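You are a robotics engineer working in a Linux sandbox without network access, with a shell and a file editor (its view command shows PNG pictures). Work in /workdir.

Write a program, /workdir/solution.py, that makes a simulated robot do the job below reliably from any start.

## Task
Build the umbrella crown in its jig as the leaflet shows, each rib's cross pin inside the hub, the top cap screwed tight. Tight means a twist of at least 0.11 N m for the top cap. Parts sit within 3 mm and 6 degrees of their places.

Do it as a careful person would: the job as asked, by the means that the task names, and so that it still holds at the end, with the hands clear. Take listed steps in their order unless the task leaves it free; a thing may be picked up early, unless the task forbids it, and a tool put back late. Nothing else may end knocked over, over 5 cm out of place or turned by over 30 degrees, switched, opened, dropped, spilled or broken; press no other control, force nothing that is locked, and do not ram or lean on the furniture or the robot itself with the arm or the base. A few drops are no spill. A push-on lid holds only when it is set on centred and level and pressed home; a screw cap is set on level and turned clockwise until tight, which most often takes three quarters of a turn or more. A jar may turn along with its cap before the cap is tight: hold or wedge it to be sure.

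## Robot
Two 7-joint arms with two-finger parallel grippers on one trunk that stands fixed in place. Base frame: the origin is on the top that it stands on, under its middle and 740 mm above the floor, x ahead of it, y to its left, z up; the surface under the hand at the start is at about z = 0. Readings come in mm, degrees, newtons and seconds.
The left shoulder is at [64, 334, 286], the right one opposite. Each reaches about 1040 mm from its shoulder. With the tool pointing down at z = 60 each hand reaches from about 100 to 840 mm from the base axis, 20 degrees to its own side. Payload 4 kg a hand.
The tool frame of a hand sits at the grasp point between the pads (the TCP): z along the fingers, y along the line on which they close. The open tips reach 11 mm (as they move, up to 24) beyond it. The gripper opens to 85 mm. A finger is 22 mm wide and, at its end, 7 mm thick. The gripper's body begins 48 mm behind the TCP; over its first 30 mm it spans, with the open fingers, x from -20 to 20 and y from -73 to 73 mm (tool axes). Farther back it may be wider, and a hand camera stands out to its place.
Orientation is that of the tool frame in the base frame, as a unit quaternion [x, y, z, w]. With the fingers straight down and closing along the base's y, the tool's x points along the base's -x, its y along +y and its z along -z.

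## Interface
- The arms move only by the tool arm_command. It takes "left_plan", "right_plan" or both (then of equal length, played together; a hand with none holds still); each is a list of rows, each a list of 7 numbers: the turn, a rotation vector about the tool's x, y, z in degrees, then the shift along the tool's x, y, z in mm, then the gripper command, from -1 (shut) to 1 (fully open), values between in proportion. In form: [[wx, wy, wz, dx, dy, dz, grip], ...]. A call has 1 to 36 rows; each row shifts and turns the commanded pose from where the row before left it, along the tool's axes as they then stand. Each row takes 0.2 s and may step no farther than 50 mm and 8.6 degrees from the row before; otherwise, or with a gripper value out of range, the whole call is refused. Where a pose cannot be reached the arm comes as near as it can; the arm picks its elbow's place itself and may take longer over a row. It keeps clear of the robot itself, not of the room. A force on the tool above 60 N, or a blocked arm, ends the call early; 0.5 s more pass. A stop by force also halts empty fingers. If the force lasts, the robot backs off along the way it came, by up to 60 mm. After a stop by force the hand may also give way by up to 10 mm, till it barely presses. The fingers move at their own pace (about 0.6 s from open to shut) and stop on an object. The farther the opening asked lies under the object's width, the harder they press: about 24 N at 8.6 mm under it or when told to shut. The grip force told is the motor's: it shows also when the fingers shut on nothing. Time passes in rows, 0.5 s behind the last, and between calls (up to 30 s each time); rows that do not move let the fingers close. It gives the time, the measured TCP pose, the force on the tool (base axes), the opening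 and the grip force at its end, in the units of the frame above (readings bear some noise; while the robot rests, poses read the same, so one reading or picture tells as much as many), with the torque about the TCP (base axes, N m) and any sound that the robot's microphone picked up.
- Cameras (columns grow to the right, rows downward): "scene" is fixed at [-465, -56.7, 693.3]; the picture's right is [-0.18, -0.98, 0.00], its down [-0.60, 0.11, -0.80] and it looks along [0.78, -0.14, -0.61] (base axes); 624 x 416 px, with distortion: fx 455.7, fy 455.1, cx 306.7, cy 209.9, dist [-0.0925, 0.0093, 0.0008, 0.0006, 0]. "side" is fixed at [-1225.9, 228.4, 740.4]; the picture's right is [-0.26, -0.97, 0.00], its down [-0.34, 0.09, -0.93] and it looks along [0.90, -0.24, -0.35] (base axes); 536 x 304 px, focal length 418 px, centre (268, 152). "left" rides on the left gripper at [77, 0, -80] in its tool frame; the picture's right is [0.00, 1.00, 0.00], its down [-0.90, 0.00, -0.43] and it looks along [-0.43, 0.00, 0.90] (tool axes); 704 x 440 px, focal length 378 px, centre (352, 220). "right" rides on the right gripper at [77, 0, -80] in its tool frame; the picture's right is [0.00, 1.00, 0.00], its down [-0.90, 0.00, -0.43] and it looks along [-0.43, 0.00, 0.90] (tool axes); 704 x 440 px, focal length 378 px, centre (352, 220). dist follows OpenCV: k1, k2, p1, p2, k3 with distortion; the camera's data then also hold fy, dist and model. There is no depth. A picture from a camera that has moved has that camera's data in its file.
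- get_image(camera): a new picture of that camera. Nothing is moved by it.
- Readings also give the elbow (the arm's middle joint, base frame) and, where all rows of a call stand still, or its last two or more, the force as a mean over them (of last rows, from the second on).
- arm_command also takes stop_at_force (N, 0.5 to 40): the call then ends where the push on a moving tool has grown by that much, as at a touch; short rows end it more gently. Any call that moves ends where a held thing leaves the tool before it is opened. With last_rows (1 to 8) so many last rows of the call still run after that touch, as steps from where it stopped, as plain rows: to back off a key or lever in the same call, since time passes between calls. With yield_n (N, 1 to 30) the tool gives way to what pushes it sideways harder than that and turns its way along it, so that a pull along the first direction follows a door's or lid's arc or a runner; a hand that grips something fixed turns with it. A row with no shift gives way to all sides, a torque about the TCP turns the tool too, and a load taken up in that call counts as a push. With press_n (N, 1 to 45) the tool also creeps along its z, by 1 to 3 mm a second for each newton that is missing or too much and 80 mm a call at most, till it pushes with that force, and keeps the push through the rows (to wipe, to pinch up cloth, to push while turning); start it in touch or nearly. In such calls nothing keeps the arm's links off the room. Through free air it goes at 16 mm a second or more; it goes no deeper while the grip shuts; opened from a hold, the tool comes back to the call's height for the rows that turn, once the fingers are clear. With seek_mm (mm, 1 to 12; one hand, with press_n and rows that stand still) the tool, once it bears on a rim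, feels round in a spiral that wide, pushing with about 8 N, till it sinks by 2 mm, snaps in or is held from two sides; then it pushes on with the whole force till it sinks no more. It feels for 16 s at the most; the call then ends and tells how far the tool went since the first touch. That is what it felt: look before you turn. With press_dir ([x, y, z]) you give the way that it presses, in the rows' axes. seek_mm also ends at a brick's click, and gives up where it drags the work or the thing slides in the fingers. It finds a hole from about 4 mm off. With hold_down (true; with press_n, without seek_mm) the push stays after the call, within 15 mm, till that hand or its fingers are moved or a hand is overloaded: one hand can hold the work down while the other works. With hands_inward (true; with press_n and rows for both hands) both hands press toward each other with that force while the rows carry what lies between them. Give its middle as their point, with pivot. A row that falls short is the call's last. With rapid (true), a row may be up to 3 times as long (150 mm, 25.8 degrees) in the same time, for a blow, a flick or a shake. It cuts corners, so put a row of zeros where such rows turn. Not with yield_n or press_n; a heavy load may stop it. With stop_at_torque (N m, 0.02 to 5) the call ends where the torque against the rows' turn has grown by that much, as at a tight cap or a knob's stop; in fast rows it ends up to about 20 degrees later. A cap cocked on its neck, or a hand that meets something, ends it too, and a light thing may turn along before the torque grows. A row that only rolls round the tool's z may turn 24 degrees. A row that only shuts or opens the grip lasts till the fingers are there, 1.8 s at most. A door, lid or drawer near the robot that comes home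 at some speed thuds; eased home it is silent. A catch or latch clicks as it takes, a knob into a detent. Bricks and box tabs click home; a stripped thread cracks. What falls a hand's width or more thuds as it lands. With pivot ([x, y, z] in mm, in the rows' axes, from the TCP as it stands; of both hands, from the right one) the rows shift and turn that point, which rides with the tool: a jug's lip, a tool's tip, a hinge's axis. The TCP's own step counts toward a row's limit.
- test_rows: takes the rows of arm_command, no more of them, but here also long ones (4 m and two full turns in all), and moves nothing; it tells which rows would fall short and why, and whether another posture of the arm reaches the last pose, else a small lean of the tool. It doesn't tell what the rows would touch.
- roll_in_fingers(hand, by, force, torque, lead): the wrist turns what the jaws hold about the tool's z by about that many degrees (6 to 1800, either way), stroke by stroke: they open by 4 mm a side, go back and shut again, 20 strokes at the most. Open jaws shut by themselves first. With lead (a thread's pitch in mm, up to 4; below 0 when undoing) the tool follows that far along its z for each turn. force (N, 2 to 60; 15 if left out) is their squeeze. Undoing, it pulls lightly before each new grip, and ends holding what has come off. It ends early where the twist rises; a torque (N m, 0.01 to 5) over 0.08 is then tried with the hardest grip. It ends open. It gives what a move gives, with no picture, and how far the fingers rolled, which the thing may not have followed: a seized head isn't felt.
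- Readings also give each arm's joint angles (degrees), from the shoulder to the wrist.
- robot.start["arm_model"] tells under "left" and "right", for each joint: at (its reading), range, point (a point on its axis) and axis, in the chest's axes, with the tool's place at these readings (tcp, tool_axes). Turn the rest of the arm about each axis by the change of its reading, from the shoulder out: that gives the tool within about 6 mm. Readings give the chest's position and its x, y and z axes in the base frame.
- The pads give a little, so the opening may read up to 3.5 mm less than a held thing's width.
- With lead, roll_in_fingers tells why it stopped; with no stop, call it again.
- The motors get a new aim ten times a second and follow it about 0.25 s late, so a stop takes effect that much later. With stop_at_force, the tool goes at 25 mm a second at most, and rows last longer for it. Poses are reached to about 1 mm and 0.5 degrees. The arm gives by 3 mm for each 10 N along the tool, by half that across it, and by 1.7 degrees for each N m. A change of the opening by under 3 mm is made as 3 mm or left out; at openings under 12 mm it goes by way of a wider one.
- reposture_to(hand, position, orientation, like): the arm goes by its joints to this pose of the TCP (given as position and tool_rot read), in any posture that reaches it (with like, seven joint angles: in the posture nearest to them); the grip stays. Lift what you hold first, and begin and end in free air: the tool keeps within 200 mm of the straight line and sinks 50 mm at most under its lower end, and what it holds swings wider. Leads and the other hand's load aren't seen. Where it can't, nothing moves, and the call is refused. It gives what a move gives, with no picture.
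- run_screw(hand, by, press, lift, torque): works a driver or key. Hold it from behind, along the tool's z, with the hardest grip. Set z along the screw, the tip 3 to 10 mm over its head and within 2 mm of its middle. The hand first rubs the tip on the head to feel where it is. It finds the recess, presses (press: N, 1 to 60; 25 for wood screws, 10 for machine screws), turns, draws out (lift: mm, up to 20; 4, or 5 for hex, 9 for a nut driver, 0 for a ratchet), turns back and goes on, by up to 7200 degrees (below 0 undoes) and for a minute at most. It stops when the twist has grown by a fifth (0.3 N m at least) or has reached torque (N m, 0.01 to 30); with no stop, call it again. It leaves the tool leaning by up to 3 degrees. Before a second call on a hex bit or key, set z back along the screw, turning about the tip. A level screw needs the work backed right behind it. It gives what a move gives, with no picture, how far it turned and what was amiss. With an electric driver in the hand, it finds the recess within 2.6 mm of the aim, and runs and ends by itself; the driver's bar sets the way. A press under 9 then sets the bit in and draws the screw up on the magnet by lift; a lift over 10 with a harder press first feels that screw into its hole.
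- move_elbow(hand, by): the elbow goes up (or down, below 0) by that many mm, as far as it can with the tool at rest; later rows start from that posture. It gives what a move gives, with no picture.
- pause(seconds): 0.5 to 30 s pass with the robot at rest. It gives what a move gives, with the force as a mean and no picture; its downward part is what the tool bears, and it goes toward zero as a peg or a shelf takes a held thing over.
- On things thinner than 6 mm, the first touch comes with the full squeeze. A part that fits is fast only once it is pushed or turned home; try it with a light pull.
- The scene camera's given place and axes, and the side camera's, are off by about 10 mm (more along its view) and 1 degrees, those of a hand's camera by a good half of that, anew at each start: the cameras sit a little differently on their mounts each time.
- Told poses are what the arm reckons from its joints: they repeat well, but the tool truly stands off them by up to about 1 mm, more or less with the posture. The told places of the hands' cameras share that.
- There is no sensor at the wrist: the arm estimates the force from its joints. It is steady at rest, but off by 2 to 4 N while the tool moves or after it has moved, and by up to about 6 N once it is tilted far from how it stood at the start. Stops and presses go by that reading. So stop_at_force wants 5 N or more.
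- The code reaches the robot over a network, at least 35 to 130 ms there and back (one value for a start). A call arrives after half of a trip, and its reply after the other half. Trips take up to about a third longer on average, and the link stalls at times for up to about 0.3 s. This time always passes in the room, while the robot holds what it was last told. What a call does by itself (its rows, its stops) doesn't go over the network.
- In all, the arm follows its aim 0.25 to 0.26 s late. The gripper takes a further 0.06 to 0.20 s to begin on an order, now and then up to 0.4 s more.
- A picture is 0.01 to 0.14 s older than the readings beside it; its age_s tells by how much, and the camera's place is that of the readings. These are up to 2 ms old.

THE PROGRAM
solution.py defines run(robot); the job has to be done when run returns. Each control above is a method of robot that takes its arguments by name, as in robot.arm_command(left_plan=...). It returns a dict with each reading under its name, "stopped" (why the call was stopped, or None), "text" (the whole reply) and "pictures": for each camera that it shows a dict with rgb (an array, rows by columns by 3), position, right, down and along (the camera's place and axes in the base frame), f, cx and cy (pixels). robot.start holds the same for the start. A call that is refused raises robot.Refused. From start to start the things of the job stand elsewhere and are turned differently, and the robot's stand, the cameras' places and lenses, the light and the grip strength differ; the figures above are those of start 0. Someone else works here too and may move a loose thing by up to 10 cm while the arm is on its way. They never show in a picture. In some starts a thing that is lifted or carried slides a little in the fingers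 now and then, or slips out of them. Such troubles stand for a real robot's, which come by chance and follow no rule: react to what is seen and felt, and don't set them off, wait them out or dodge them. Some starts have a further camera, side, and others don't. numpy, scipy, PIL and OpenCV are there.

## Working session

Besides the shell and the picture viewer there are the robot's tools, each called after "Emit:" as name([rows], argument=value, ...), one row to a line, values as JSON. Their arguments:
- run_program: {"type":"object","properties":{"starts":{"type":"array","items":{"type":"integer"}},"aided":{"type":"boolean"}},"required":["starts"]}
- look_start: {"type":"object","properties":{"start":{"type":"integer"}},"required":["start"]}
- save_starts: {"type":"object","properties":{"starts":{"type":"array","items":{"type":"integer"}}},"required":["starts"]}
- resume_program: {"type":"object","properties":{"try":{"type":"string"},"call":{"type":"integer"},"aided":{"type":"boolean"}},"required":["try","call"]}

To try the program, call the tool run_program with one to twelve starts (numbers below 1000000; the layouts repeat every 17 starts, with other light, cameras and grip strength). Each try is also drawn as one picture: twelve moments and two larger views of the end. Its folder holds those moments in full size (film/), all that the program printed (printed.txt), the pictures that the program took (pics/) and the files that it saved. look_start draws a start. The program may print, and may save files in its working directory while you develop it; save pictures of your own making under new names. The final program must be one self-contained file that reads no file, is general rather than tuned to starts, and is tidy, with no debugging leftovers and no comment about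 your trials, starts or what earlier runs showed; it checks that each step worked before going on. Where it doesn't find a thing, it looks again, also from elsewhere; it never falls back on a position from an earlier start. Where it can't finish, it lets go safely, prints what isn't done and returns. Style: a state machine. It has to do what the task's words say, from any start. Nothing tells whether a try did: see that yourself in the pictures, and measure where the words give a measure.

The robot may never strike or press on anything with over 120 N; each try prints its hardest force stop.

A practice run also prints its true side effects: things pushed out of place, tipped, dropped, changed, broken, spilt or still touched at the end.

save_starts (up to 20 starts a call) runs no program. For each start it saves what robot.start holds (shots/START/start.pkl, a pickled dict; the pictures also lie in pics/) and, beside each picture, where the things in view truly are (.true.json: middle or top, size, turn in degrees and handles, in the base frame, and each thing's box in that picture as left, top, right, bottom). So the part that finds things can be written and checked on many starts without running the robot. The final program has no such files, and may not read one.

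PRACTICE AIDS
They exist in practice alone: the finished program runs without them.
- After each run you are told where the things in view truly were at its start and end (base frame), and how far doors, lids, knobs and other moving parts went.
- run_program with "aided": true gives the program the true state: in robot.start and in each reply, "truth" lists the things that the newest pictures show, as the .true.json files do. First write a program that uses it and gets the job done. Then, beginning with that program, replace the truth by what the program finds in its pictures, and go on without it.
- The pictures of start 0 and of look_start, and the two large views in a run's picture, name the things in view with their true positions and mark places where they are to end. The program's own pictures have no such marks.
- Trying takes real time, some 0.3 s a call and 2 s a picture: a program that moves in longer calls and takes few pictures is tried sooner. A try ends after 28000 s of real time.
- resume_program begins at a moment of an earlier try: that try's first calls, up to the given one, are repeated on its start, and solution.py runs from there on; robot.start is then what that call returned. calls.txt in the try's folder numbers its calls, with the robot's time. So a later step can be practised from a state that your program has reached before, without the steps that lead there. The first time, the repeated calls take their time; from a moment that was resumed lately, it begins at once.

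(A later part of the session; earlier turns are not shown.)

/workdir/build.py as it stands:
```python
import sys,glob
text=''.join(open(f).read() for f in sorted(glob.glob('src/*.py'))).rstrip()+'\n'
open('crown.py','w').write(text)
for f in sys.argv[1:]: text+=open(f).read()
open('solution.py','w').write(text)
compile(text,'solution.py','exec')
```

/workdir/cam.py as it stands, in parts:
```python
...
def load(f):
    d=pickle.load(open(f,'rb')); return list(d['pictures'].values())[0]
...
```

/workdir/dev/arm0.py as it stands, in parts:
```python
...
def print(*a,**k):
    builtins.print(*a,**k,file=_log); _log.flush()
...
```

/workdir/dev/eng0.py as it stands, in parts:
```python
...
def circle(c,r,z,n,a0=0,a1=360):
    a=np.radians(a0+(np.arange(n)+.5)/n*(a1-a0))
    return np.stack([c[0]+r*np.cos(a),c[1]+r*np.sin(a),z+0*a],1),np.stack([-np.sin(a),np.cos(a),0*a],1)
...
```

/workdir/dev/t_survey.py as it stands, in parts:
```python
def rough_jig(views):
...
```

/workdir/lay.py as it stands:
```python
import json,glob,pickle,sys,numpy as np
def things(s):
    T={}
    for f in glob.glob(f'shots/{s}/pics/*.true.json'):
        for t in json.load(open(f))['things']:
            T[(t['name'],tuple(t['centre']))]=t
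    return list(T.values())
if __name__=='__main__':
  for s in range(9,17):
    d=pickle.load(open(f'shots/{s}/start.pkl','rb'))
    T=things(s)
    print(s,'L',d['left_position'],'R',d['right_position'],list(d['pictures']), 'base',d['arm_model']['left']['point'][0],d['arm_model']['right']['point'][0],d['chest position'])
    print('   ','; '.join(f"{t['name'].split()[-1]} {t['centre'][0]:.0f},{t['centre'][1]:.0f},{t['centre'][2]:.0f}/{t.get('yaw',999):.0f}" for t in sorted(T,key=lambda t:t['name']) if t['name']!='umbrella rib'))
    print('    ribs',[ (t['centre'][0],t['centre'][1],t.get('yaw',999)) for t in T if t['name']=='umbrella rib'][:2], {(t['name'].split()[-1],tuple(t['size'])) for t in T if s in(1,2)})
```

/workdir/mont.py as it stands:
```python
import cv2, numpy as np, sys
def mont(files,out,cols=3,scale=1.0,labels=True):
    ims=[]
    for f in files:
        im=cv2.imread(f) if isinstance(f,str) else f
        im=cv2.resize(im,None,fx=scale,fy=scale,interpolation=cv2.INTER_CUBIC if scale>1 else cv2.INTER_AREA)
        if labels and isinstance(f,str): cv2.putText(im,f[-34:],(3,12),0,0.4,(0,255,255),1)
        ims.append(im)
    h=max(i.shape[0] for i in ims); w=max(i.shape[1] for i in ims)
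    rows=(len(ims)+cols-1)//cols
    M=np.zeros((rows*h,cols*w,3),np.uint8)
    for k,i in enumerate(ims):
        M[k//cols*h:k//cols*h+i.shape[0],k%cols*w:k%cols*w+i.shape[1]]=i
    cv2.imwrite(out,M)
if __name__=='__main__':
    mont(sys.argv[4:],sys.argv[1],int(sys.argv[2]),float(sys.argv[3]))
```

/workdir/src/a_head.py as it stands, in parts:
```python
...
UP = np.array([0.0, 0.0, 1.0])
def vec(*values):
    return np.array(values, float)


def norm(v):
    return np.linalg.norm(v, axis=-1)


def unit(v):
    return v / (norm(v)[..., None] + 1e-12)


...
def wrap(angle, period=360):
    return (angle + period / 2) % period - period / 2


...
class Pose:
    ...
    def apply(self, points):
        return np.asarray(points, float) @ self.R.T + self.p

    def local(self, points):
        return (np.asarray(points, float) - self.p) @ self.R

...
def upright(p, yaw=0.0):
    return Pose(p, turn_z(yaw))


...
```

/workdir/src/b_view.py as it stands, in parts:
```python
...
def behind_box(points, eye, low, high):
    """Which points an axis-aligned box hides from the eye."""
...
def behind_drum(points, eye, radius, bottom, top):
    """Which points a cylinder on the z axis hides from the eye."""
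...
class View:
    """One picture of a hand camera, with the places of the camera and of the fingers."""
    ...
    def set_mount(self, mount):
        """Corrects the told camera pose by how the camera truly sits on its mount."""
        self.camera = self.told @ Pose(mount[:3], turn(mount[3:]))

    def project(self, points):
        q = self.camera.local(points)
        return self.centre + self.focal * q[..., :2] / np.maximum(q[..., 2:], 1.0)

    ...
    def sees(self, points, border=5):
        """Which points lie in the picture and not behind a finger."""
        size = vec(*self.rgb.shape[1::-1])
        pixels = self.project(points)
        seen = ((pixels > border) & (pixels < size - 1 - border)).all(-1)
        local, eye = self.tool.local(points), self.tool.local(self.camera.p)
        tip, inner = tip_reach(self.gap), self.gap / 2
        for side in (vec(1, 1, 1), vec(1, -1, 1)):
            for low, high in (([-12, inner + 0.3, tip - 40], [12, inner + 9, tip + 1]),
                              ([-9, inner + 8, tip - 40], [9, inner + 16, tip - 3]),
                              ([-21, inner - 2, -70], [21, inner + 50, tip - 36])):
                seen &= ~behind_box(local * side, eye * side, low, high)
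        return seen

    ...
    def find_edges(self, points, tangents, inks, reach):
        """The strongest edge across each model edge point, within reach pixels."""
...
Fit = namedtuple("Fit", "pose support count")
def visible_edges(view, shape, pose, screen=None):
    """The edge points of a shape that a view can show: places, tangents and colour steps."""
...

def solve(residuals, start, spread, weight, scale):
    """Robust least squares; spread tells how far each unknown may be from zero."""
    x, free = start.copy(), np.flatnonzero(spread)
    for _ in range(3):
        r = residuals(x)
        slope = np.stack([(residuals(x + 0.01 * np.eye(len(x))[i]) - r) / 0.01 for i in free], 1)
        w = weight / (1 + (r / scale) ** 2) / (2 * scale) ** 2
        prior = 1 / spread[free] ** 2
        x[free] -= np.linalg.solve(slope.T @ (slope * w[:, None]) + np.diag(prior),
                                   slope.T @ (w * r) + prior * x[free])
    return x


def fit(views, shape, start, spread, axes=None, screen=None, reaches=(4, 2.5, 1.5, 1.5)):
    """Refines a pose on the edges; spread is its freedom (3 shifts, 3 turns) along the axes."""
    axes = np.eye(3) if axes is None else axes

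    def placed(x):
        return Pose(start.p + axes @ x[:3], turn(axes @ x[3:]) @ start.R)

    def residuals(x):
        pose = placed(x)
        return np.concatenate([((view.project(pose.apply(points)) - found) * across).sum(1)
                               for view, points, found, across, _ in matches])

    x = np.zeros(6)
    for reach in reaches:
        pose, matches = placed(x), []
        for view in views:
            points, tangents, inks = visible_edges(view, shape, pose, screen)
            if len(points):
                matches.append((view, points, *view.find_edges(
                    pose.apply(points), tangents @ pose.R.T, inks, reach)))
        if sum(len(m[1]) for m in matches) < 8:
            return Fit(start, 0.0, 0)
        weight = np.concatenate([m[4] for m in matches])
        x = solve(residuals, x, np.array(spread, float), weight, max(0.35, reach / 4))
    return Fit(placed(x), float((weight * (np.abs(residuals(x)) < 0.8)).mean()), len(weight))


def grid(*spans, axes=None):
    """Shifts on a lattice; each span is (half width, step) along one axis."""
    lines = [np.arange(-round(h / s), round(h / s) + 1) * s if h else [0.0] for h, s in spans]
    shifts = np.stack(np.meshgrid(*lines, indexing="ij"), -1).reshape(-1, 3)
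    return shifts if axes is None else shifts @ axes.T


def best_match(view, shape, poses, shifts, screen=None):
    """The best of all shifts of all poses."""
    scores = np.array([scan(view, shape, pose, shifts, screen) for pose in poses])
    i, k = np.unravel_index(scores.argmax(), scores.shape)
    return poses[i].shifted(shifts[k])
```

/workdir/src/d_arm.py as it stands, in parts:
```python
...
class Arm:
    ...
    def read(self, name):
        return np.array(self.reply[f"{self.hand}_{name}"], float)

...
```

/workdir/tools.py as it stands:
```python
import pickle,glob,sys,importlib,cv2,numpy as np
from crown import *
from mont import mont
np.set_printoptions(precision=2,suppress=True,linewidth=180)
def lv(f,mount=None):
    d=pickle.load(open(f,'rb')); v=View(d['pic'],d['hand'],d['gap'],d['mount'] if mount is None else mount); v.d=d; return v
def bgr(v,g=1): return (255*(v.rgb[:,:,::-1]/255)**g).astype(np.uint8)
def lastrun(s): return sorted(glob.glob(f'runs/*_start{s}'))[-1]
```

View /workdir/v/a.png

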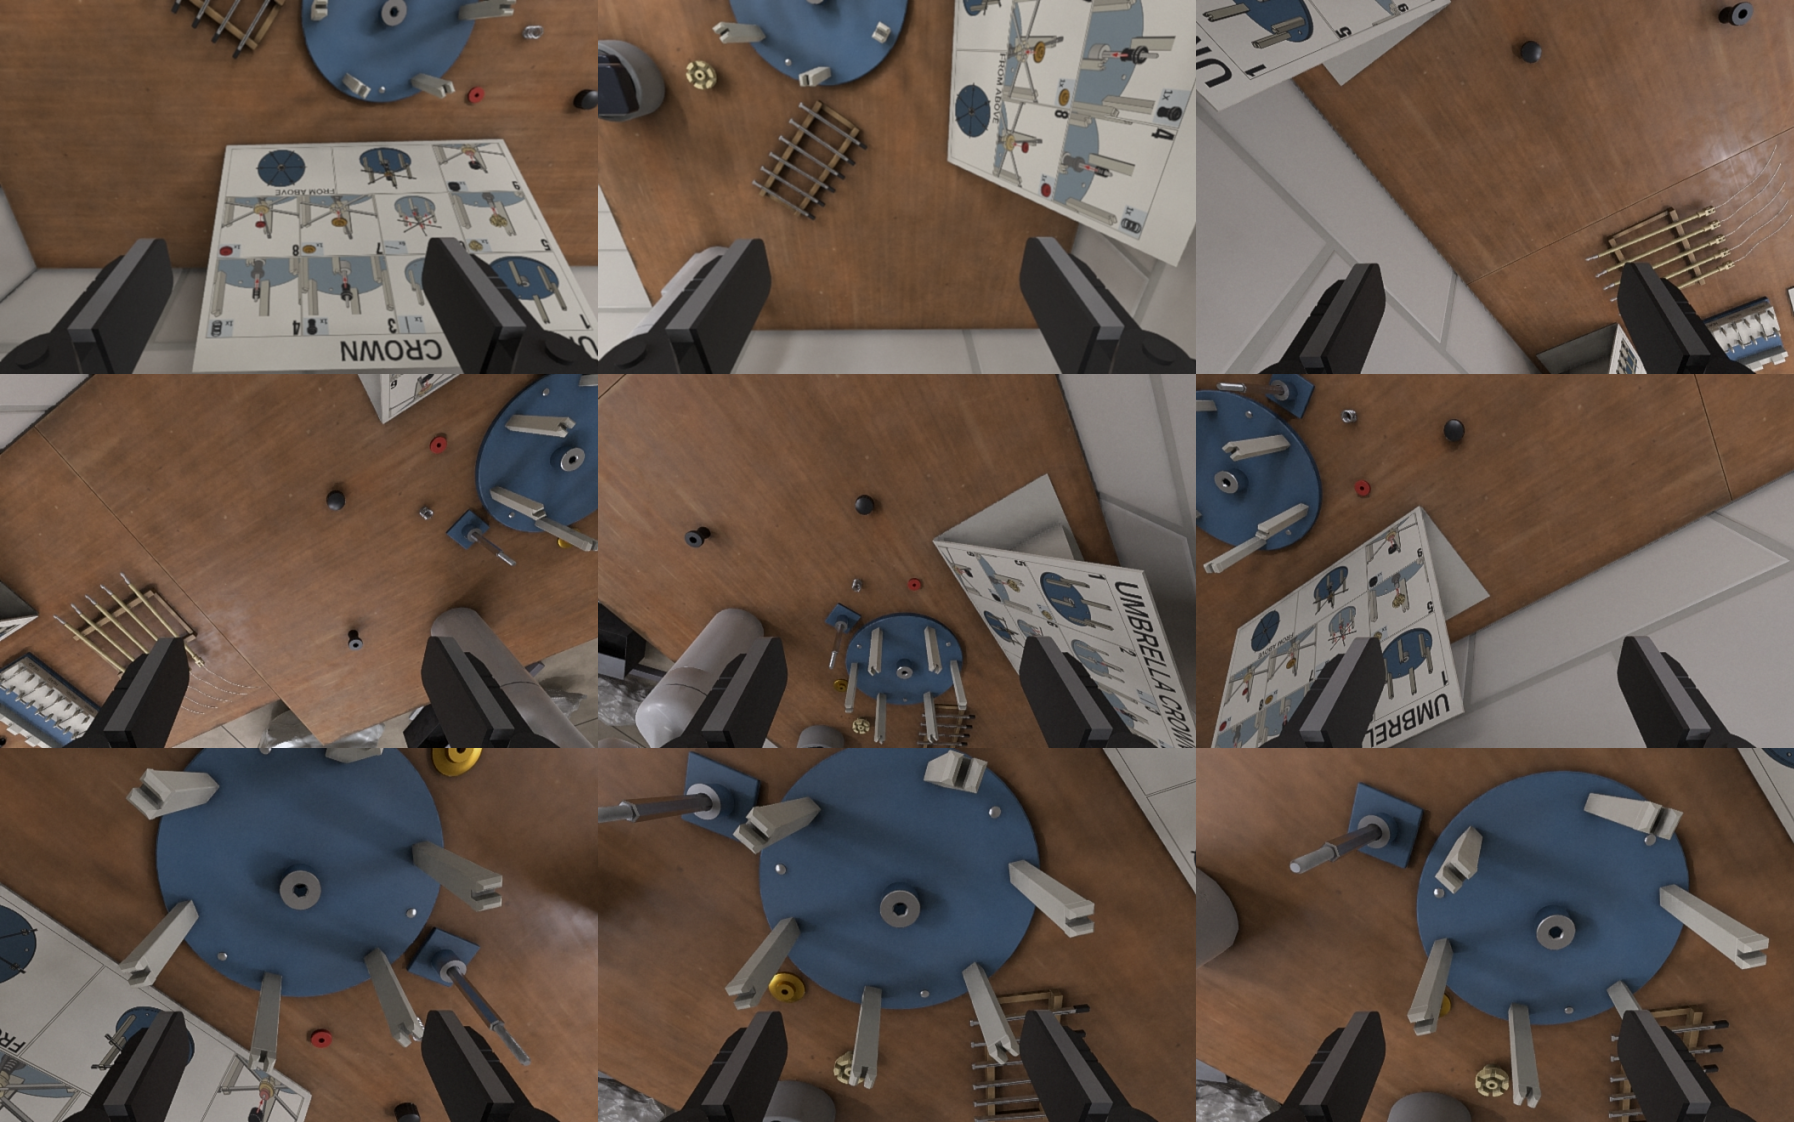

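```bash
cd /workdir && cat cam.py | head -30; python3 -c "
import cv2,pickle,numpy as np
from mont import mont
from cam import *
import lay
T={t['name'].split()[-1]:t for t in lay.things(6)}
ims=[]
for n in ('runner','spring','hub','plate','cap'):
  for k in ('top','obl'):
    d=pickle.load(open(f'runs/004_start6/{n}_{k}.pkl','rb'))
    p=d if 'rgb' in d else d.get('pic',d)
    c=np.array(T[n]['centre'])-p['position']; q=np.array([c@p['right'],c@p['down'],c@p['along']]); u=int(352+377.5*q[0]/q[2]); v=int(220+377.5*q[1]/q[2])
    im=np.pad(p['rgb'][:,:,::-1],((80,80),(80,80),(0,0)))[v+10:v+150,u+10:u+150]
    ims.append(np.ascontiguousarray(im))
mont(ims,'v/a.png',5,2.6)
"
```

```text
import pickle,numpy as np,cv2
def load(f):
    d=pickle.load(open(f,'rb')); return list(d['pictures'].values())[0]
def proj(p,X):
    d=np.asarray(X,float)-p['position']; z=d@p['along']
    return np.stack([p['cx']+p['f']*(d@p['right'])/z,p['cy']+p['f']*(d@p['down'])/z],-1)
def ray(p,uv):
    uv=np.asarray(uv,float)
    return p['along']+((uv[...,0]-p['cx'])/p['f'])[...,None]*p['right']+((uv[...,1]-p['cy'])/p['f'])[...,None]*p['down']
def onz(p,uv,z):
    r=ray(p,uv); return p['position']+r*((z-p['position'][2])/r[...,2])[...,None]
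def crop(p,X,half=70,s=4,gamma=0.7):
    u,v=proj(p,X); M=np.array([[s,0,-s*(u-half)],[0,s,-s*(v-half)]],float)
    im=cv2.warpAffine(p['rgb'][:,:,::-1],M,(2*half*s,2*half*s),flags=cv2.INTER_CUBIC)
    return (255*(im/255.)**gamma).astype(np.uint8)Traceback (most recent call last):
  File "<string>", line 12, in <module>
    c=np.array(T[n]['centre'])-p['position']; q=np.array([c@p['right'],c@p['down'],c@p['along']]); u=int(352+377.5*q[0]/q[2]); v=int(220+377.5*q[1]/q[2])
                               ~^^^^^^^^^^^^
KeyError: 'position'
```

View /workdir/v/a.png

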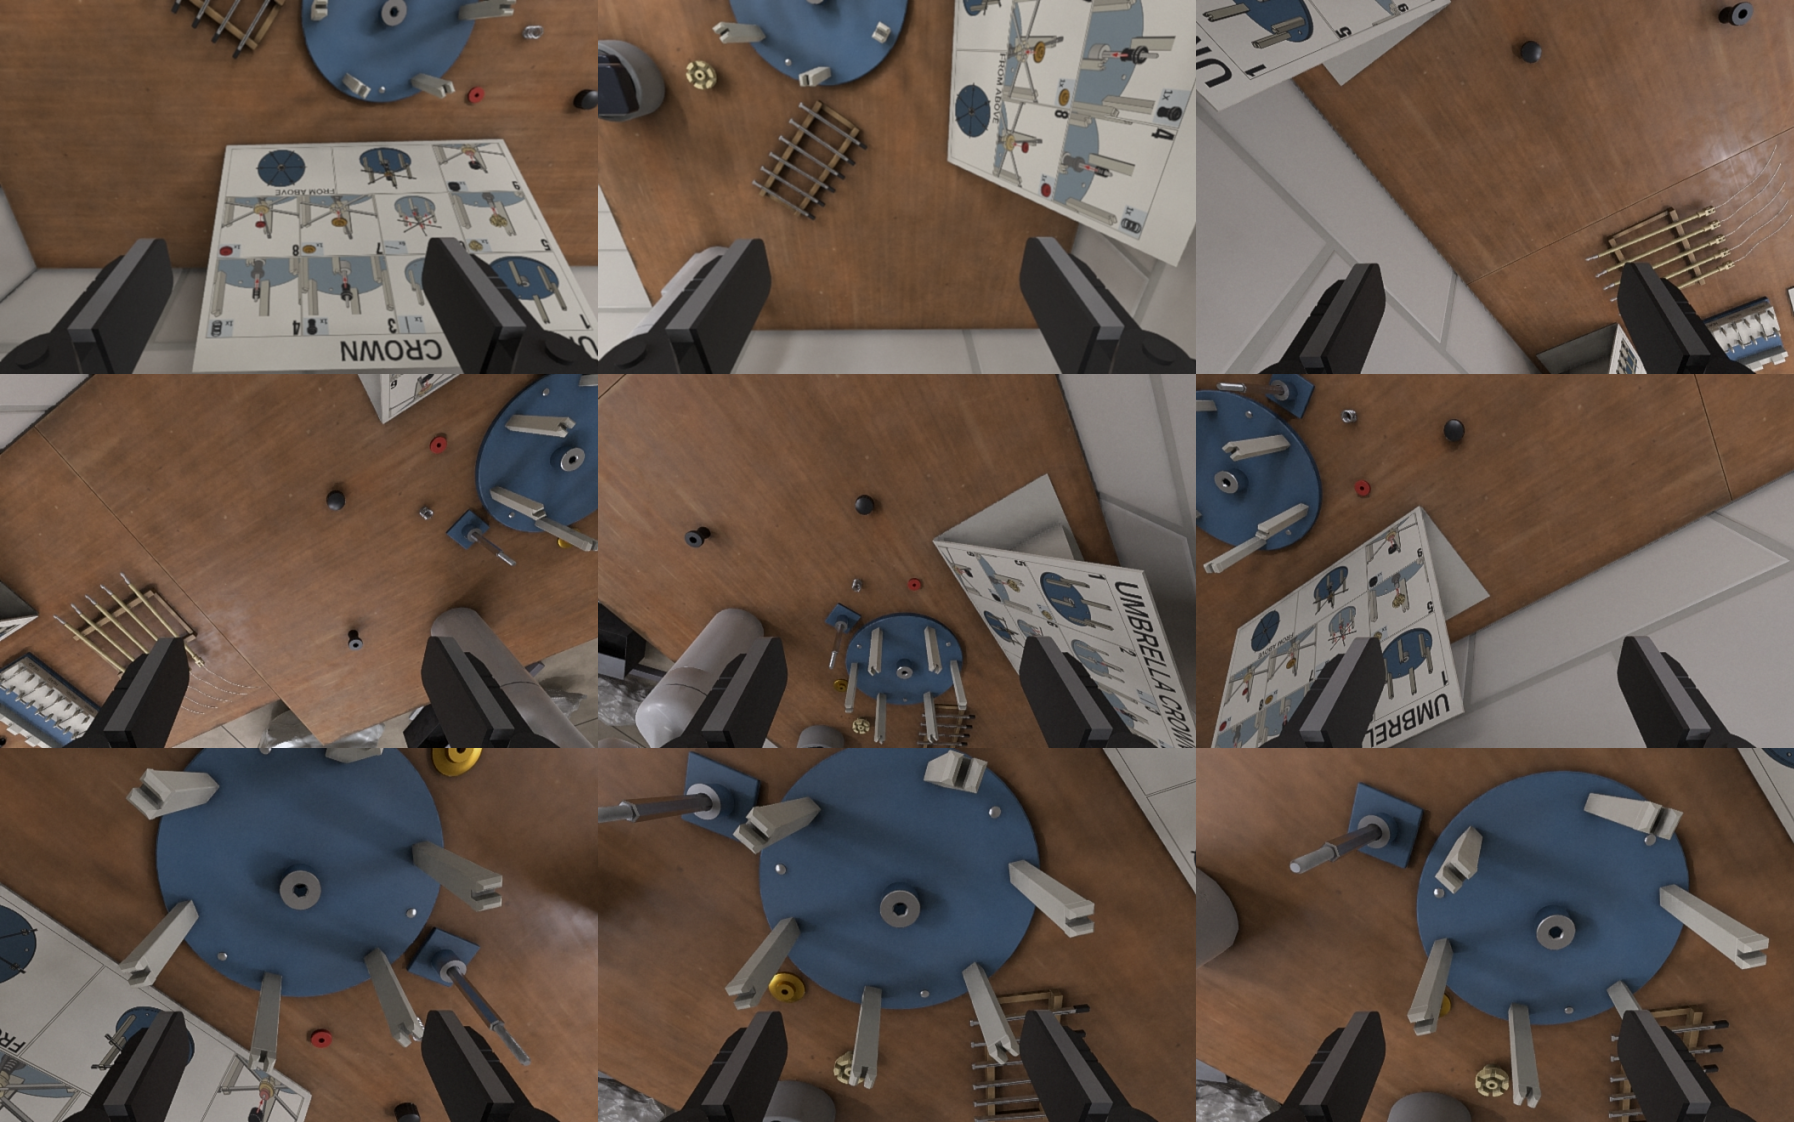

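```bash
cd /workdir && cat >> tools.py <<'E'
def lo(f,mount,gap=85):
    """old-format pickle"""
    p=list(pickle.load(open(f,'rb'))['pictures'].values())[0]
    return View(p,'left',gap,mount)
def crop(v,X,half=70,s=3,g=0.7,marks=()):
    u=v.project(np.array(X,float)); M=np.array([[s,0,-s*(u[0]-half)],[0,s,-s*(u[1]-half)]],float)
    im=cv2.warpAffine(bgr(v,g),M,(int(2*half*s),int(2*half*s)),flags=cv2.INTER_CUBIC)
    for P,col in marks:
        for q in (v.project(P) if P.shape[-1]==3 else P): cv2.circle(im,tuple((16*(M@[*q,1])).astype(int)),12,col,-1,cv2.LINE_AA,4)
    return im
E
python3 -c "
from tools import *
import lay
T={t['name'].split()[-1]:t for t in lay.things(6) if t['centre'][1]<650}
m=np.load('v/cal6L2.npy')[:6]
ims=[]
for k in ('top','obl'):
  for n in ('runner','spring','hub','plate'):
    ims.append(crop(lo(f'runs/004_start6/{n}_{k}.pkl',m),T[n]['centre'],60,3))
for n in ('runner','hub','plate','cap'):
    v=lo(f'runs/008_start6/{n}_h.pkl',m); ims.append(crop(v,v.tool.apply([0,0,15]),90,2))
mont(ims,'v/a.png',4)
"
```

```text
(no output)
```

View /workdir/v/a.png

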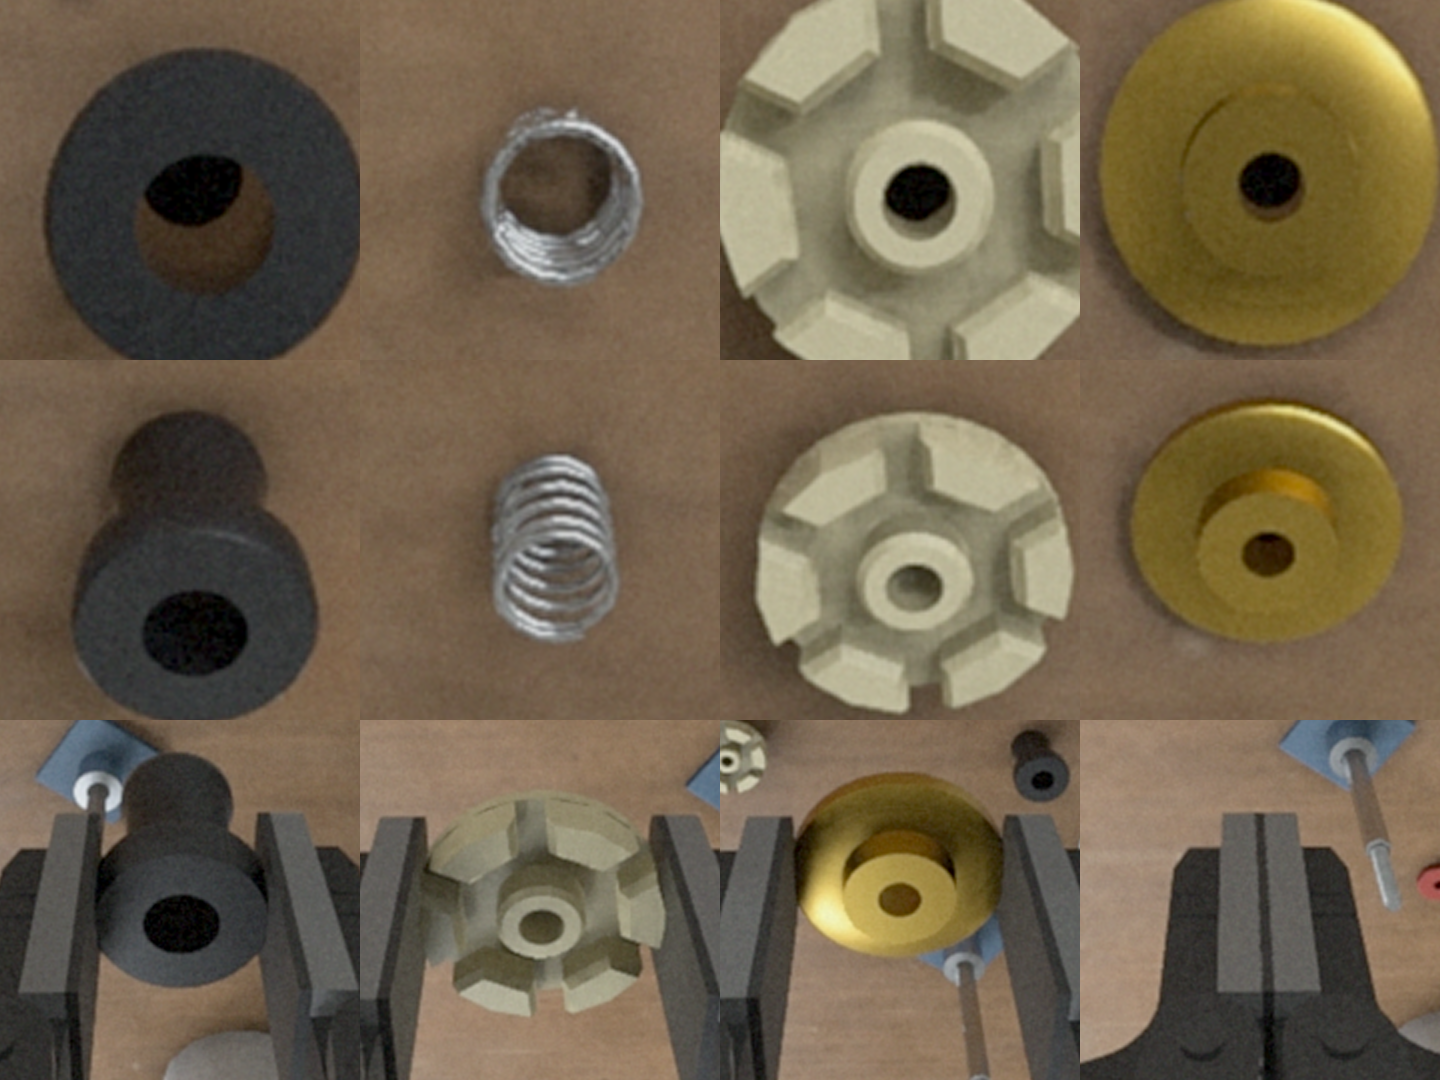

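```bash
cd /workdir && cat > src/c_shapes.py <<'E'
# ---------------------------------------------------------------- shapes of the things
# A shape gives its edges as seen from an eye in its own frame: points, tangents that run
# counter-clockwise round it, and the colour step expected on the way in (zeros for any).

ANY = np.zeros(3)
LIGHTER, DARKER, BLUER = unit(vec(1, 1, 1)), unit(vec(-1, -1, -1)), unit(vec(-3, 0, 2))


def ring(radius, z, ink=ANY, pitch=1.2):
    angles = np.linspace(0, 2 * np.pi, int(max(16, 2 * np.pi * radius / pitch)), endpoint=False)
    c, s, o = np.cos(angles), np.sin(angles), np.zeros(len(angles))
    return np.stack([radius * c, radius * s, o + z], 1), np.stack([-s, c, o], 1), o[:, None] + ink


def line(a, b, ink=ANY, pitch=1.2):
    a, b = np.asarray(a, float), np.asarray(b, float)
    n = int(max(1, norm(b - a) / pitch))
    t = (np.arange(n)[:, None] + 0.5) / n
    return a + t * (b - a), 0 * t + unit(b - a), 0 * t + ink


def join(edges):
    return tuple(np.concatenate(part) for part in zip(*edges))


def polygon(corners, z, ink=ANY, pitch=1.2, trim=0.6):
    points = np.array([[x, y, z] for x, y in corners], float)
    return join([line(a + trim * unit(b - a), b - trim * unit(b - a), ink, pitch)
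                 for a, b in zip(points, np.roll(points, -1, 0))])


def moved(edges, pose):
    return pose.apply(edges[0]), edges[1] @ pose.R.T, edges[2]


def only(edges, keep):
    return tuple(part[keep] for part in edges)


def flanks(corners, bottom, top, eye, ink=ANY, pitch=1.2):
    """The two upright edges that bound a convex prism for the eye."""
    rays = np.asarray(corners, float) - eye[:2]
    middle = rays.mean(0)
    angles = np.arctan2(middle[0] * rays[:, 1] - middle[1] * rays[:, 0], rays @ middle)
    right, left = corners[angles.argmin()], corners[angles.argmax()]
    return join([line([*right, bottom], [*right, top], ink, pitch),
                 line([*left, top], [*left, bottom], ink, pitch)])


class Turned:
    """A round part: drums (radius, bottom, top) on one axis, and further edges on its top."""

    def __init__(self, drums, marks=(), ink=ANY):
        self.drums, self.marks, self.ink = drums, list(marks), ink
        self.radius, self.height = max(d[0] for d in drums), max(d[2] for d in drums)

    def hides(self, points, eye, grown=0.0):
        return np.any([behind_drum(points, eye, r + grown, low - grown, high + grown)
                       for r, low, high in self.drums], 0)

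    def outline(self, eye):
        edges = []
        for radius, bottom, top in self.drums:
            edges += [ring(radius, top, self.ink), ring(radius, bottom, self.ink)]
            if norm(eye[:2]) > 2 * radius and top - bottom > 3:
                edges.append(flanks(ring(radius, 0, pitch=0.3)[0][:, :2], bottom, top, eye, self.ink))
        edges = join(edges)
        return join([only(edges, ~self.hides(edges[0], eye, -0.03))] + self.marks)


class Jig:
    """The blue disc with its socket and six forked posts; x points to a post."""

    RADIUS, FLOOR, SOCKET, POST_TOP = 112.0, 10.0, 32.0, 105.0
    POST = np.array([[88.4, -8], [100, -8], [100, 8], [88.4, 8]])
    SECTORS = [upright([0, 0, 0], 60 * k) for k in range(6)]

    def hides(self, points, eye, grown=0.0):
        low, high = vec(*self.POST[0], 0) - grown, vec(*self.POST[2], self.POST_TOP) + grown
        return np.any([behind_box(s.local(points), s.local(eye), low, high)
                       for s in self.SECTORS], 0)

    def outline(self, eye):
        edges = join([ring(self.RADIUS, self.FLOOR, BLUER, 6), ring(15, self.SOCKET, LIGHTER, 2.5)]
                     + [moved(flanks(self.POST, 14, 88, s.local(eye), ANY, 5), s)
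                        for s in self.SECTORS])
        return only(edges, ~self.hides(edges[0], eye, -0.05))


JIG = Jig()


def match_jig(view, near):
    """Fits the jig to one view, starting from a rough place."""
    pose = near
    for spread, yaws in (((24, 2), np.arange(0, 60, 3)), ((3, 0.7), np.arange(-3, 3.1, 1))):
        poses = [upright(pose.p + z * UP, pose.yaw + yaw) for yaw in yaws for z in (-5, 0, 5)]
        pose = best_match(view, JIG, poses, grid(spread, spread, (0, 1)))
    return fit([view], JIG, pose, [10, 10, 10, 2, 2, 5], reaches=(8, 5, 3, 2))


def calibrate(views, near):
    """Finds how the camera sits on its mount, and the jig's pose, from views of the jig."""
    poses = [match_jig(view, near).pose for view in views]
    start = upright(np.mean([pose.p for pose in poses], 0) * [1, 1, 0], poses[0].yaw)
    poses = [pose @ upright([0, 0, 0], 60 * round((start.yaw - pose.yaw) / 60)) for pose in poses]

    def placed(x):
        for view in views:
            view.set_mount(x[:6])
        return upright(start.p + [x[6], x[7], 0], start.yaw + x[8])

    def residuals(x):
        pose = placed(x)
        return np.concatenate([((view.project(pose.apply(points)) - found) * across).sum(1)
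                               for view, points, found, across, _ in matches])

    x, spread = np.zeros(9), vec(8, 8, 8, 1, 1, 1, 20, 20, 5)
    for reach, scale in ((2, 6), (3, 1), (2, 0.4), (1.5, 0.35)):
        matches = [match_edges(view, JIG, pose, reach) for view, pose in zip(views, poses)]
        weight = np.concatenate([m[4] for m in matches])
        x = solve(residuals, x, spread, weight, scale)
        poses = [placed(x)] * len(views)
    return x[:6], Fit(poses[0], float((weight * (np.abs(residuals(x)) < 0.8)).mean()), len(weight))


E
python3 - <<'E'
import re
p='/workdir/src/b_view.py'; s=open(p).read()
s=s.replace('''        seen = ((pixels > border) & (pixels < size - 1 - border)).all(-1)
''','''        seen = ((pixels > border) & (pixels < size - 1 - border)).all(-1)
        seen &= self.camera.local(points)[..., 2] > 30
''')
s=s.replace('''def solve(residuals''','''def match_edges(view, shape, pose, reach, screen=None):
    """A view, the shape's edge points in it, and for each the edge found, its normal and weight."""
    points, tangents, inks = visible_edges(view, shape, pose, screen)
    if not len(points):
        return view, points, np.zeros((0, 2)), np.zeros((0, 2)), np.zeros(0)
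    return (view, points, *view.find_edges(pose.apply(points), tangents @ pose.R.T, inks, reach))


def solve(residuals''')
s=s.replace('''        pose, matches = placed(x), []
        for view in views:
            points, tangents, inks = visible_edges(view, shape, pose, screen)
            if len(points):
                matches.append((view, points, *view.find_edges(
                    pose.apply(points), tangents @ pose.R.T, inks, reach)))
''','''        matches = [match_edges(view, shape, placed(x), reach, screen) for view in views]
''')
open(p,'w').write(s)
E
python3 build.py; cat > dev/o_cal.py <<'E'
import sys; sys.path.insert(0,'.')
from tools import *
import time
exec(open('dev/t_survey.py').read().split('def park')[0])
out={}
for r in sorted(glob.glob('runs/009*')+glob.glob('runs/010*')):
    fs=sorted(glob.glob(r+'/v*.pkl'))
    if len(fs)<12: print(r,len(fs)); continue
    V=[lv(f) for f in fs]
    J=rough_jig(V[:8])
    for vs in (V[8:12],V[12:16]):
        if len(vs)<4: continue
        t=time.time(); m,f=calibrate(vs,upright(J))
        per=[fit([v],JIG,f.pose,[3,3,0,0,0,2]).pose.p[:2]-f.pose.p[:2] for v in vs]
        print(r[5:],vs[0].hand[0],m,f.pose.p[:2],round(wrap(f.pose.yaw,60),2),round(f.support,2),f.count,np.abs(per).max().round(2),round(time.time()-t,1))
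        out[r,vs[0].hand]=(m,f.pose.p,f.pose.yaw)
pickle.dump(out,open('v/cals.pkl','wb'))
E
python3 dev/o_cal.py
```

```text
009_start0 l [ 1.   -3.55  8.83 -0.18 -0.12 -0.22] [ 334.79 -152.07] 15.35 0.92 1102 0.09 6.3
009_start0 r [-5.98 -1.65 -1.32 -0.61  0.28 -0.05] [ 335.81 -152.05] 14.82 0.96 1103 0.1 6.5
009_start10 l [ 8.47  1.81 14.95 -0.53 -0.13 -0.14] [280.11 104.11] -29.79 0.92 1055 0.14 5.4
009_start10 r [  2.98  -5.59 -12.77  -0.3   -0.06  -0.15] [280.26 105.43] -29.95 0.97 1150 0.13 5.6
010_start108 l [  2.81  -0.54 -13.09   0.03  -0.23   0.43] [329.1  155.53] -29.82 0.95 1126 0.17 5.7
010_start108 r [ 6.03  4.07 -1.61  0.52 -0.1   0.28] [330.74 153.77] 29.96 0.97 1114 0.11 5.6
010_start126 l [-1.82 -3.16 -4.89 -0.31 -0.76 -0.18] [279.16 105.51] 29.76 0.95 1126 0.14 5.8
010_start126 r [-0.93 -0.03 -7.23 -0.01  0.59 -0.07] [279.67 104.53] -29.64 0.96 1157 0.16 5.7
010_start144 l [ 0.83 -2.47 12.32  0.22 -0.23  0.21] [279.83 154.39] -29.69 0.94 1089 0.3 6.2
010_start144 r [  1.95   7.6  -11.51  -0.36  -0.2    0.13] [280.1  155.66] 29.94 0.99 1093 0.13 5.7
010_start164 l [ 1.17 -3.1   0.55 -0.46 -0.02 -0.51] [229.03 155.99] -29.91 0.95 1114 0.13 5.0
010_start164 r [-3.99 -3.72  6.01 -0.5  -0.07 -0.07] [229.66 153.53] 29.99 0.92 1116 0.1 5.9
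010_start18 l [-2.43 -5.66  0.79 -0.72  0.22 -0.04] [280.76 105.62] -29.96 0.96 1129 0.12 6.0
010_start18 r [0.56 9.48 7.32 0.4  0.28 0.17] [279.63 105.59] -29.92 0.96 1023 0.09 5.9
010_start182 l [ 6.21  4.81  7.35  0.23 -0.55 -0.46] [331.16 103.84] -29.84 0.95 1075 0.12 5.8
010_start182 r [-2.1   0.27 -6.39  0.03  0.29 -0.53] [329.71 104.91] 29.93 0.97 1155 0.17 5.5
010_start200 l [-0.07 -8.67  1.7   0.32  0.46  0.7 ] [330.16 104.09] 29.89 0.97 1142 0.12 5.8
010_start200 r [ 1.45 -5.18  2.37 -0.04 -0.07 -0.03] [330.15 105.21] -29.98 0.98 1163 0.14 5.4
010_start218 l [ 5.06 -2.27 -1.29 -0.43  0.32 -0.03] [330.29 155.75] -29.95 0.97 1108 0.09 5.5
010_start218 r [ 2.75  1.66 10.28 -0.44  0.57 -0.  ] [329.54 155.55] -29.81 0.96 1063 0.09 5.7
010_start36 l [ 2.79 -3.53 11.34 -0.52 -0.02  0.11] [ 336.78 -151.18] 15.01 0.94 1078 0.12 5.6
010_start36 r [-2.84  0.24  3.88  0.03 -0.62  0.54] [ 335.58 -152.34] 14.92 0.98 1099 0.12 5.8
010_start54 l [ 5.35 -0.74  5.56  0.08 -0.07  0.01] [228.21 154.76] -29.99 0.93 1113 0.05 6.1
010_start54 r [-2.13 -0.86 12.   -0.25  0.26 -0.26] [230.67 154.95] -29.96 0.95 1079 0.08 5.9
010_start72 l [ 6.19 -0.77  0.09  0.   -0.21 -0.63] [331.59 103.44] 29.92 0.94 1104 0.17 5.9
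010_start72 r [-5.88 -7.2  12.24 -0.74 -0.07 -0.02] [330.51 105.16] 29.95 0.95 1142 0.25 5.3
010_start90 l [-0.25 -1.18 -6.91 -0.17 -0.4   0.24] [279.01 104.71] 29.91 0.94 1125 0.13 5.5
010_start90 r [-4.89  2.15  2.86 -1.05  0.03  0.22] [280.4  104.83] -29.97 0.93 1051 0.19 5.3
```

```bash
cd /workdir && cat >> tools.py <<'E'
def draw(v,shape,pose,half=60,s=3,g=0.7,screen=None,at=None):
    P=pose.apply(visible_edges(v,shape,pose,screen)[0])
    return crop(v,P.mean(0) if at is None else at,half,s,g,[(P,(0,255,0))])
def pfit(views,make,q0,starts,free,names,reaches=(4,3,2,1.5,1.5),spread=(3,3,0,0,0,0),own=False):
    """fit shape params q (make(q)->shape with constant point count via fixed sampling is not needed: uses nearest-edge re-association)"""
    from scipy.optimize import least_squares
    from scipy.spatial import cKDTree
    q=np.array(q0,float); poses=list(starts)
    for reach in reaches:
        sh=make(q)
        poses=[fit([v],sh,p,spread,reaches=(reach,reach)).pose for v,p in zip(views,poses)]
        ms=[match_edges(v,sh,p,reach) for v,p in zip(views,poses)]
        def res(x):
            qq=q.copy(); qq[free]+=x[:len(free)]; s2=make(qq); out=[]
            for i,((v,pts,found,across,w),p) in enumerate(zip(ms,poses)):
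                P,T,_=s2.outline(p.local(v.camera.p)); j=cKDTree(P).query(pts)[1]
                Q=P[j]+T[j]*((pts-P[j])*T[j]).sum(1)[:,None]
                d=x[len(free)+2*i:len(free)+2*i+2]
                out.append(((v.project(p.apply(Q)+[*d,0])-found)*across).sum(1)*np.sqrt(w))
            return np.concatenate(out+[0.3*x])
        r=least_squares(res,np.zeros(len(free)+2*len(views)),loss='cauchy',f_scale=max(.35,reach/4),diff_step=None,x_scale=1,max_nfev=8,jac=lambda x:np.stack([(res(x+0.02*e)-res(x-0.02*e))/0.04 for e in np.eye(len(x))],1))
        q[free]+=r.x[:len(free)]
    sh=make(q); fits=[fit([v],sh,p,spread) for v,p in zip(views,poses)]
    print(dict(zip(names,q.round(2).tolist())),[(f.pose.p.round(1).tolist(),round(f.support,2)) for f in fits])
    return sh,[f.pose for f in fits]
E
cat > dev/o_dims.py <<'E'
import sys; sys.path.insert(0,'.')
from tools import *
import lay
T={t['name'].split()[-1]:t for t in lay.things(6) if t['centre'][1]<650}
V=[lo(f,np.zeros(6)) for f in sorted(glob.glob('runs/006_start6/L*.pkl'))]
m,f=calibrate(V,upright([329,152,0])); print(m,f.pose.p,f.pose.yaw,f.support); np.save('v/m6.npy',m)
ims=[]
def go(n,make,q,free,names,spread=(3,3,0,0,0,0)):
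    vs=[lo(f'runs/004_start6/{n}_{k}.pkl',m) for k in('top','obl')]
    p=upright([*T[n]['centre'][:2],0],T[n]['yaw'])
    st=[best_match(v,make(np.array(q,float)),[p],grid((4,.3),(4,.3),(0,1))) for v in vs]
    print(n,T[n]['centre'],T[n]['yaw'])
    sh,ps=pfit(vs,make,q,st,free,names.split(),spread=spread)
    print([round(p.yaw,1) for p in ps])
    for v,p in zip(vs,ps): ims.append(draw(v,sh,p,70,2.6))
go('runner',lambda q:Turned([(q[0],q[1],q[2]),(q[3],0,q[4])],[ring(q[5],q[2])]),[13,26,32,10,5,5.6],[0,1,3,4,5],'R z0 top rf zf bore')
go('plate',lambda q:Turned([(q[0],0,q[1]),(q[2],q[1],q[3])],[ring(q[4],q[3])]),[17,4,9,9,3.3],[0,1,2,4],'R zf rb top bore')
def hub(q):
    ri,w,ro,zt,rb,zb,bore,R,z0,z1=q
    c,s=np.cos(np.pi/6),.5
    yi=(ri*s-w)/c
    a=np.pi/6-np.arcsin(w/ro)
    blk=[(ri,-yi),(ro*np.cos(a),-ro*np.sin(a)),(ro*np.cos(a/3),-ro*np.sin(a/3)),(ro*np.cos(a/3),ro*np.sin(a/3)),(ro*np.cos(a),ro*np.sin(a)),(ri,yi)]
    marks=[moved(polygon(blk,zt,LIGHTER,1.0,0.4),upright([0,0,0],30+60*k)) for k in range(6)]+[ring(rb,zb,LIGHTER),ring(bore,zb,DARKER)]
    return Turned([(R,z0,z1)],marks)
go('hub',hub,[11.5,2.85,16.8,21,6,21,3.3,18,10,17],[0,1,2,4,5,6,7,8,9],'ri w ro zt rb zb bore R z0 z1',(3,3,0,0,0,5))
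go('spring',lambda q:Turned([(q[0],0,q[1])],[ring(q[2],q[1])]),[7.5,19.5,6],[0,1,2],'R top ri')
mont(ims,'v/a.png',4)
E
python3 dev/o_dims.py
```

```text
[-3.56 -2.62  5.28  0.65  0.74  0.29] [330.89 155.93   0.  ] 30.069685940421156 0.9266887650739652
runner [413.0, 378.0, 16.0] -159.0
{'R': 12.66, 'z0': 24.73, 'top': 32.0, 'rf': 9.32, 'zf': 0.21, 'bore': 5.43} [([413.9, 379.5, 0.0], 0.81), ([413.8, 379.3, 0.0], 0.62)]
[-159.0, -159.0]
plate [524.0, 450.0, 5.0] -114.0
{'R': 16.95, 'zf': 3.16, 'rb': 8.44, 'top': 9.0, 'bore': 3.18} [([524.1, 451.0, 0.0], 0.82), ([523.7, 450.9, 0.0], 0.88)]
[-114.0, -114.0]
hub [418.0, 524.0, 10.0] -55.0
{'ri': 10.82, 'w': 3.09, 'ro': 17.52, 'zt': 21.0, 'rb': 6.47, 'zb': 19.85, 'bore': 3.13, 'R': 17.98, 'z0': 5.92, 'z1': 13.79} [([418.2, 525.5, 0.0], 0.55), ([417.5, 525.4, 0.0], 0.59)]
[-54.6, -54.6]
spring [354.0, 339.0, 10.0] 27.0
{'R': 6.91, 'top': 19.13, 'ri': 6.86} [([354.5, 340.8, 0.0], 0.73), ([354.9, 340.6, 0.0], 0.76)]
[27.0, 27.0]
```

View /workdir/v/a.png

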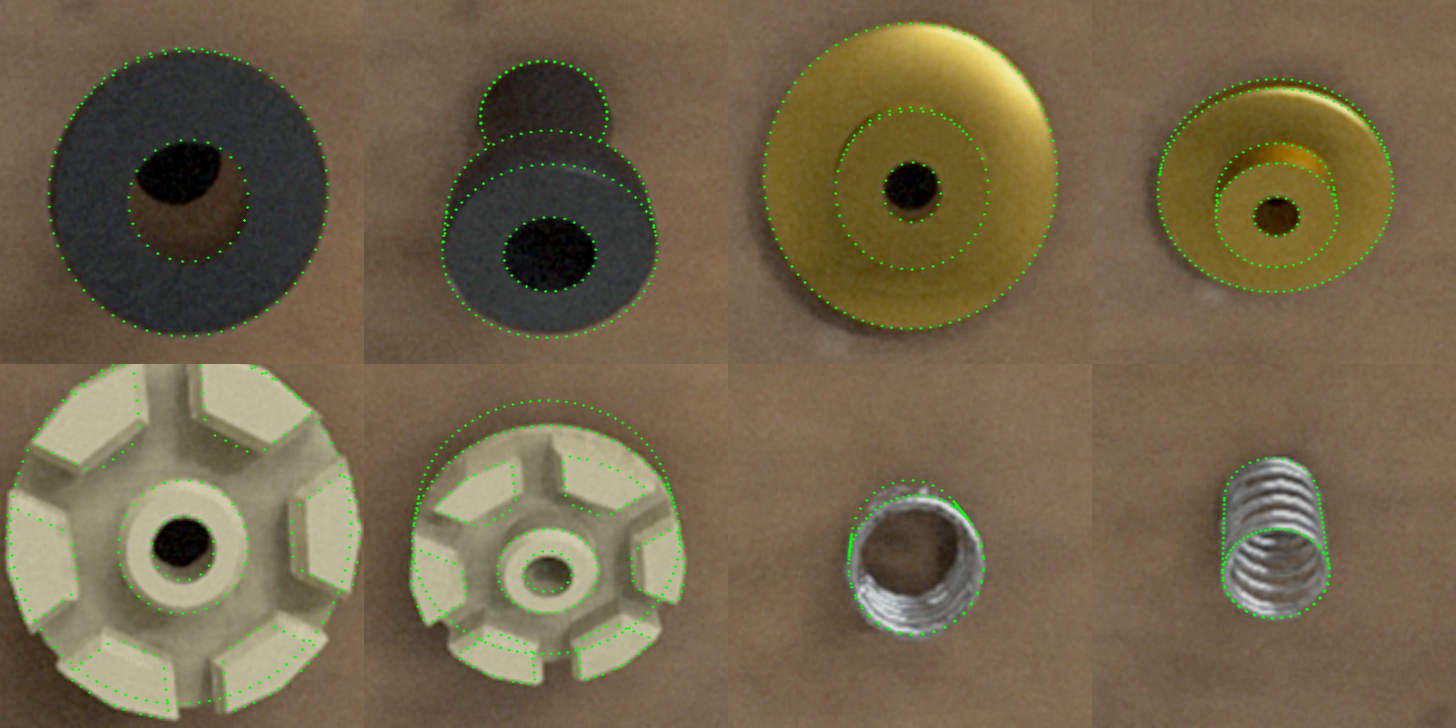

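```bash
cd /workdir && cat >> tools.py <<'E'
def rect(v,pose,hx,hy,s=16,g=0.8,tick=2):
    """rectified view of plane z=0 of pose; x right, y up"""
    xs=np.arange(-hx,hx,1/s); ys=np.arange(hy,-hy,-1/s)
    P=pose.apply(np.stack([*np.meshgrid(xs,ys),np.zeros((len(ys),len(xs)))],-1))
    im=cv2.remap(bgr(v,g),v.project(P).astype(np.float32),None,cv2.INTER_CUBIC)
    for x in np.arange(-(hx//tick)*tick,hx,tick):
        for y in np.arange(-(hy//tick)*tick,hy,tick):
            big=x%10==0 and y%10==0
            cv2.circle(im,(int((x+hx)*s),int((hy-y)*s)),2 if big else 1,(0,0,255) if big else (255,0,0),-1)
    return im
E
python3 -c "
from tools import *
m=np.load('v/m6.npy')
a=lo('runs/004_start6/hub_top.pkl',m); b=lo('runs/004_start6/hub_obl.pkl',m)
p=upright([418.2,525.5,21],-54.6+30)
print(p.local(a.camera.p),p.local(b.camera.p))
ims=[rect(a,p,21,21),rect(b,p,21,21)]
s=lo('runs/008_start6/hub_h.pkl',m); ims.append(crop(s,s.tool.apply([0,0,15]),70,4.8))
mont(ims,'v/a.png',3)
"
```

```text
[-12.4   -9.67 100.19] [-63.55 -34.35 105.32]
```

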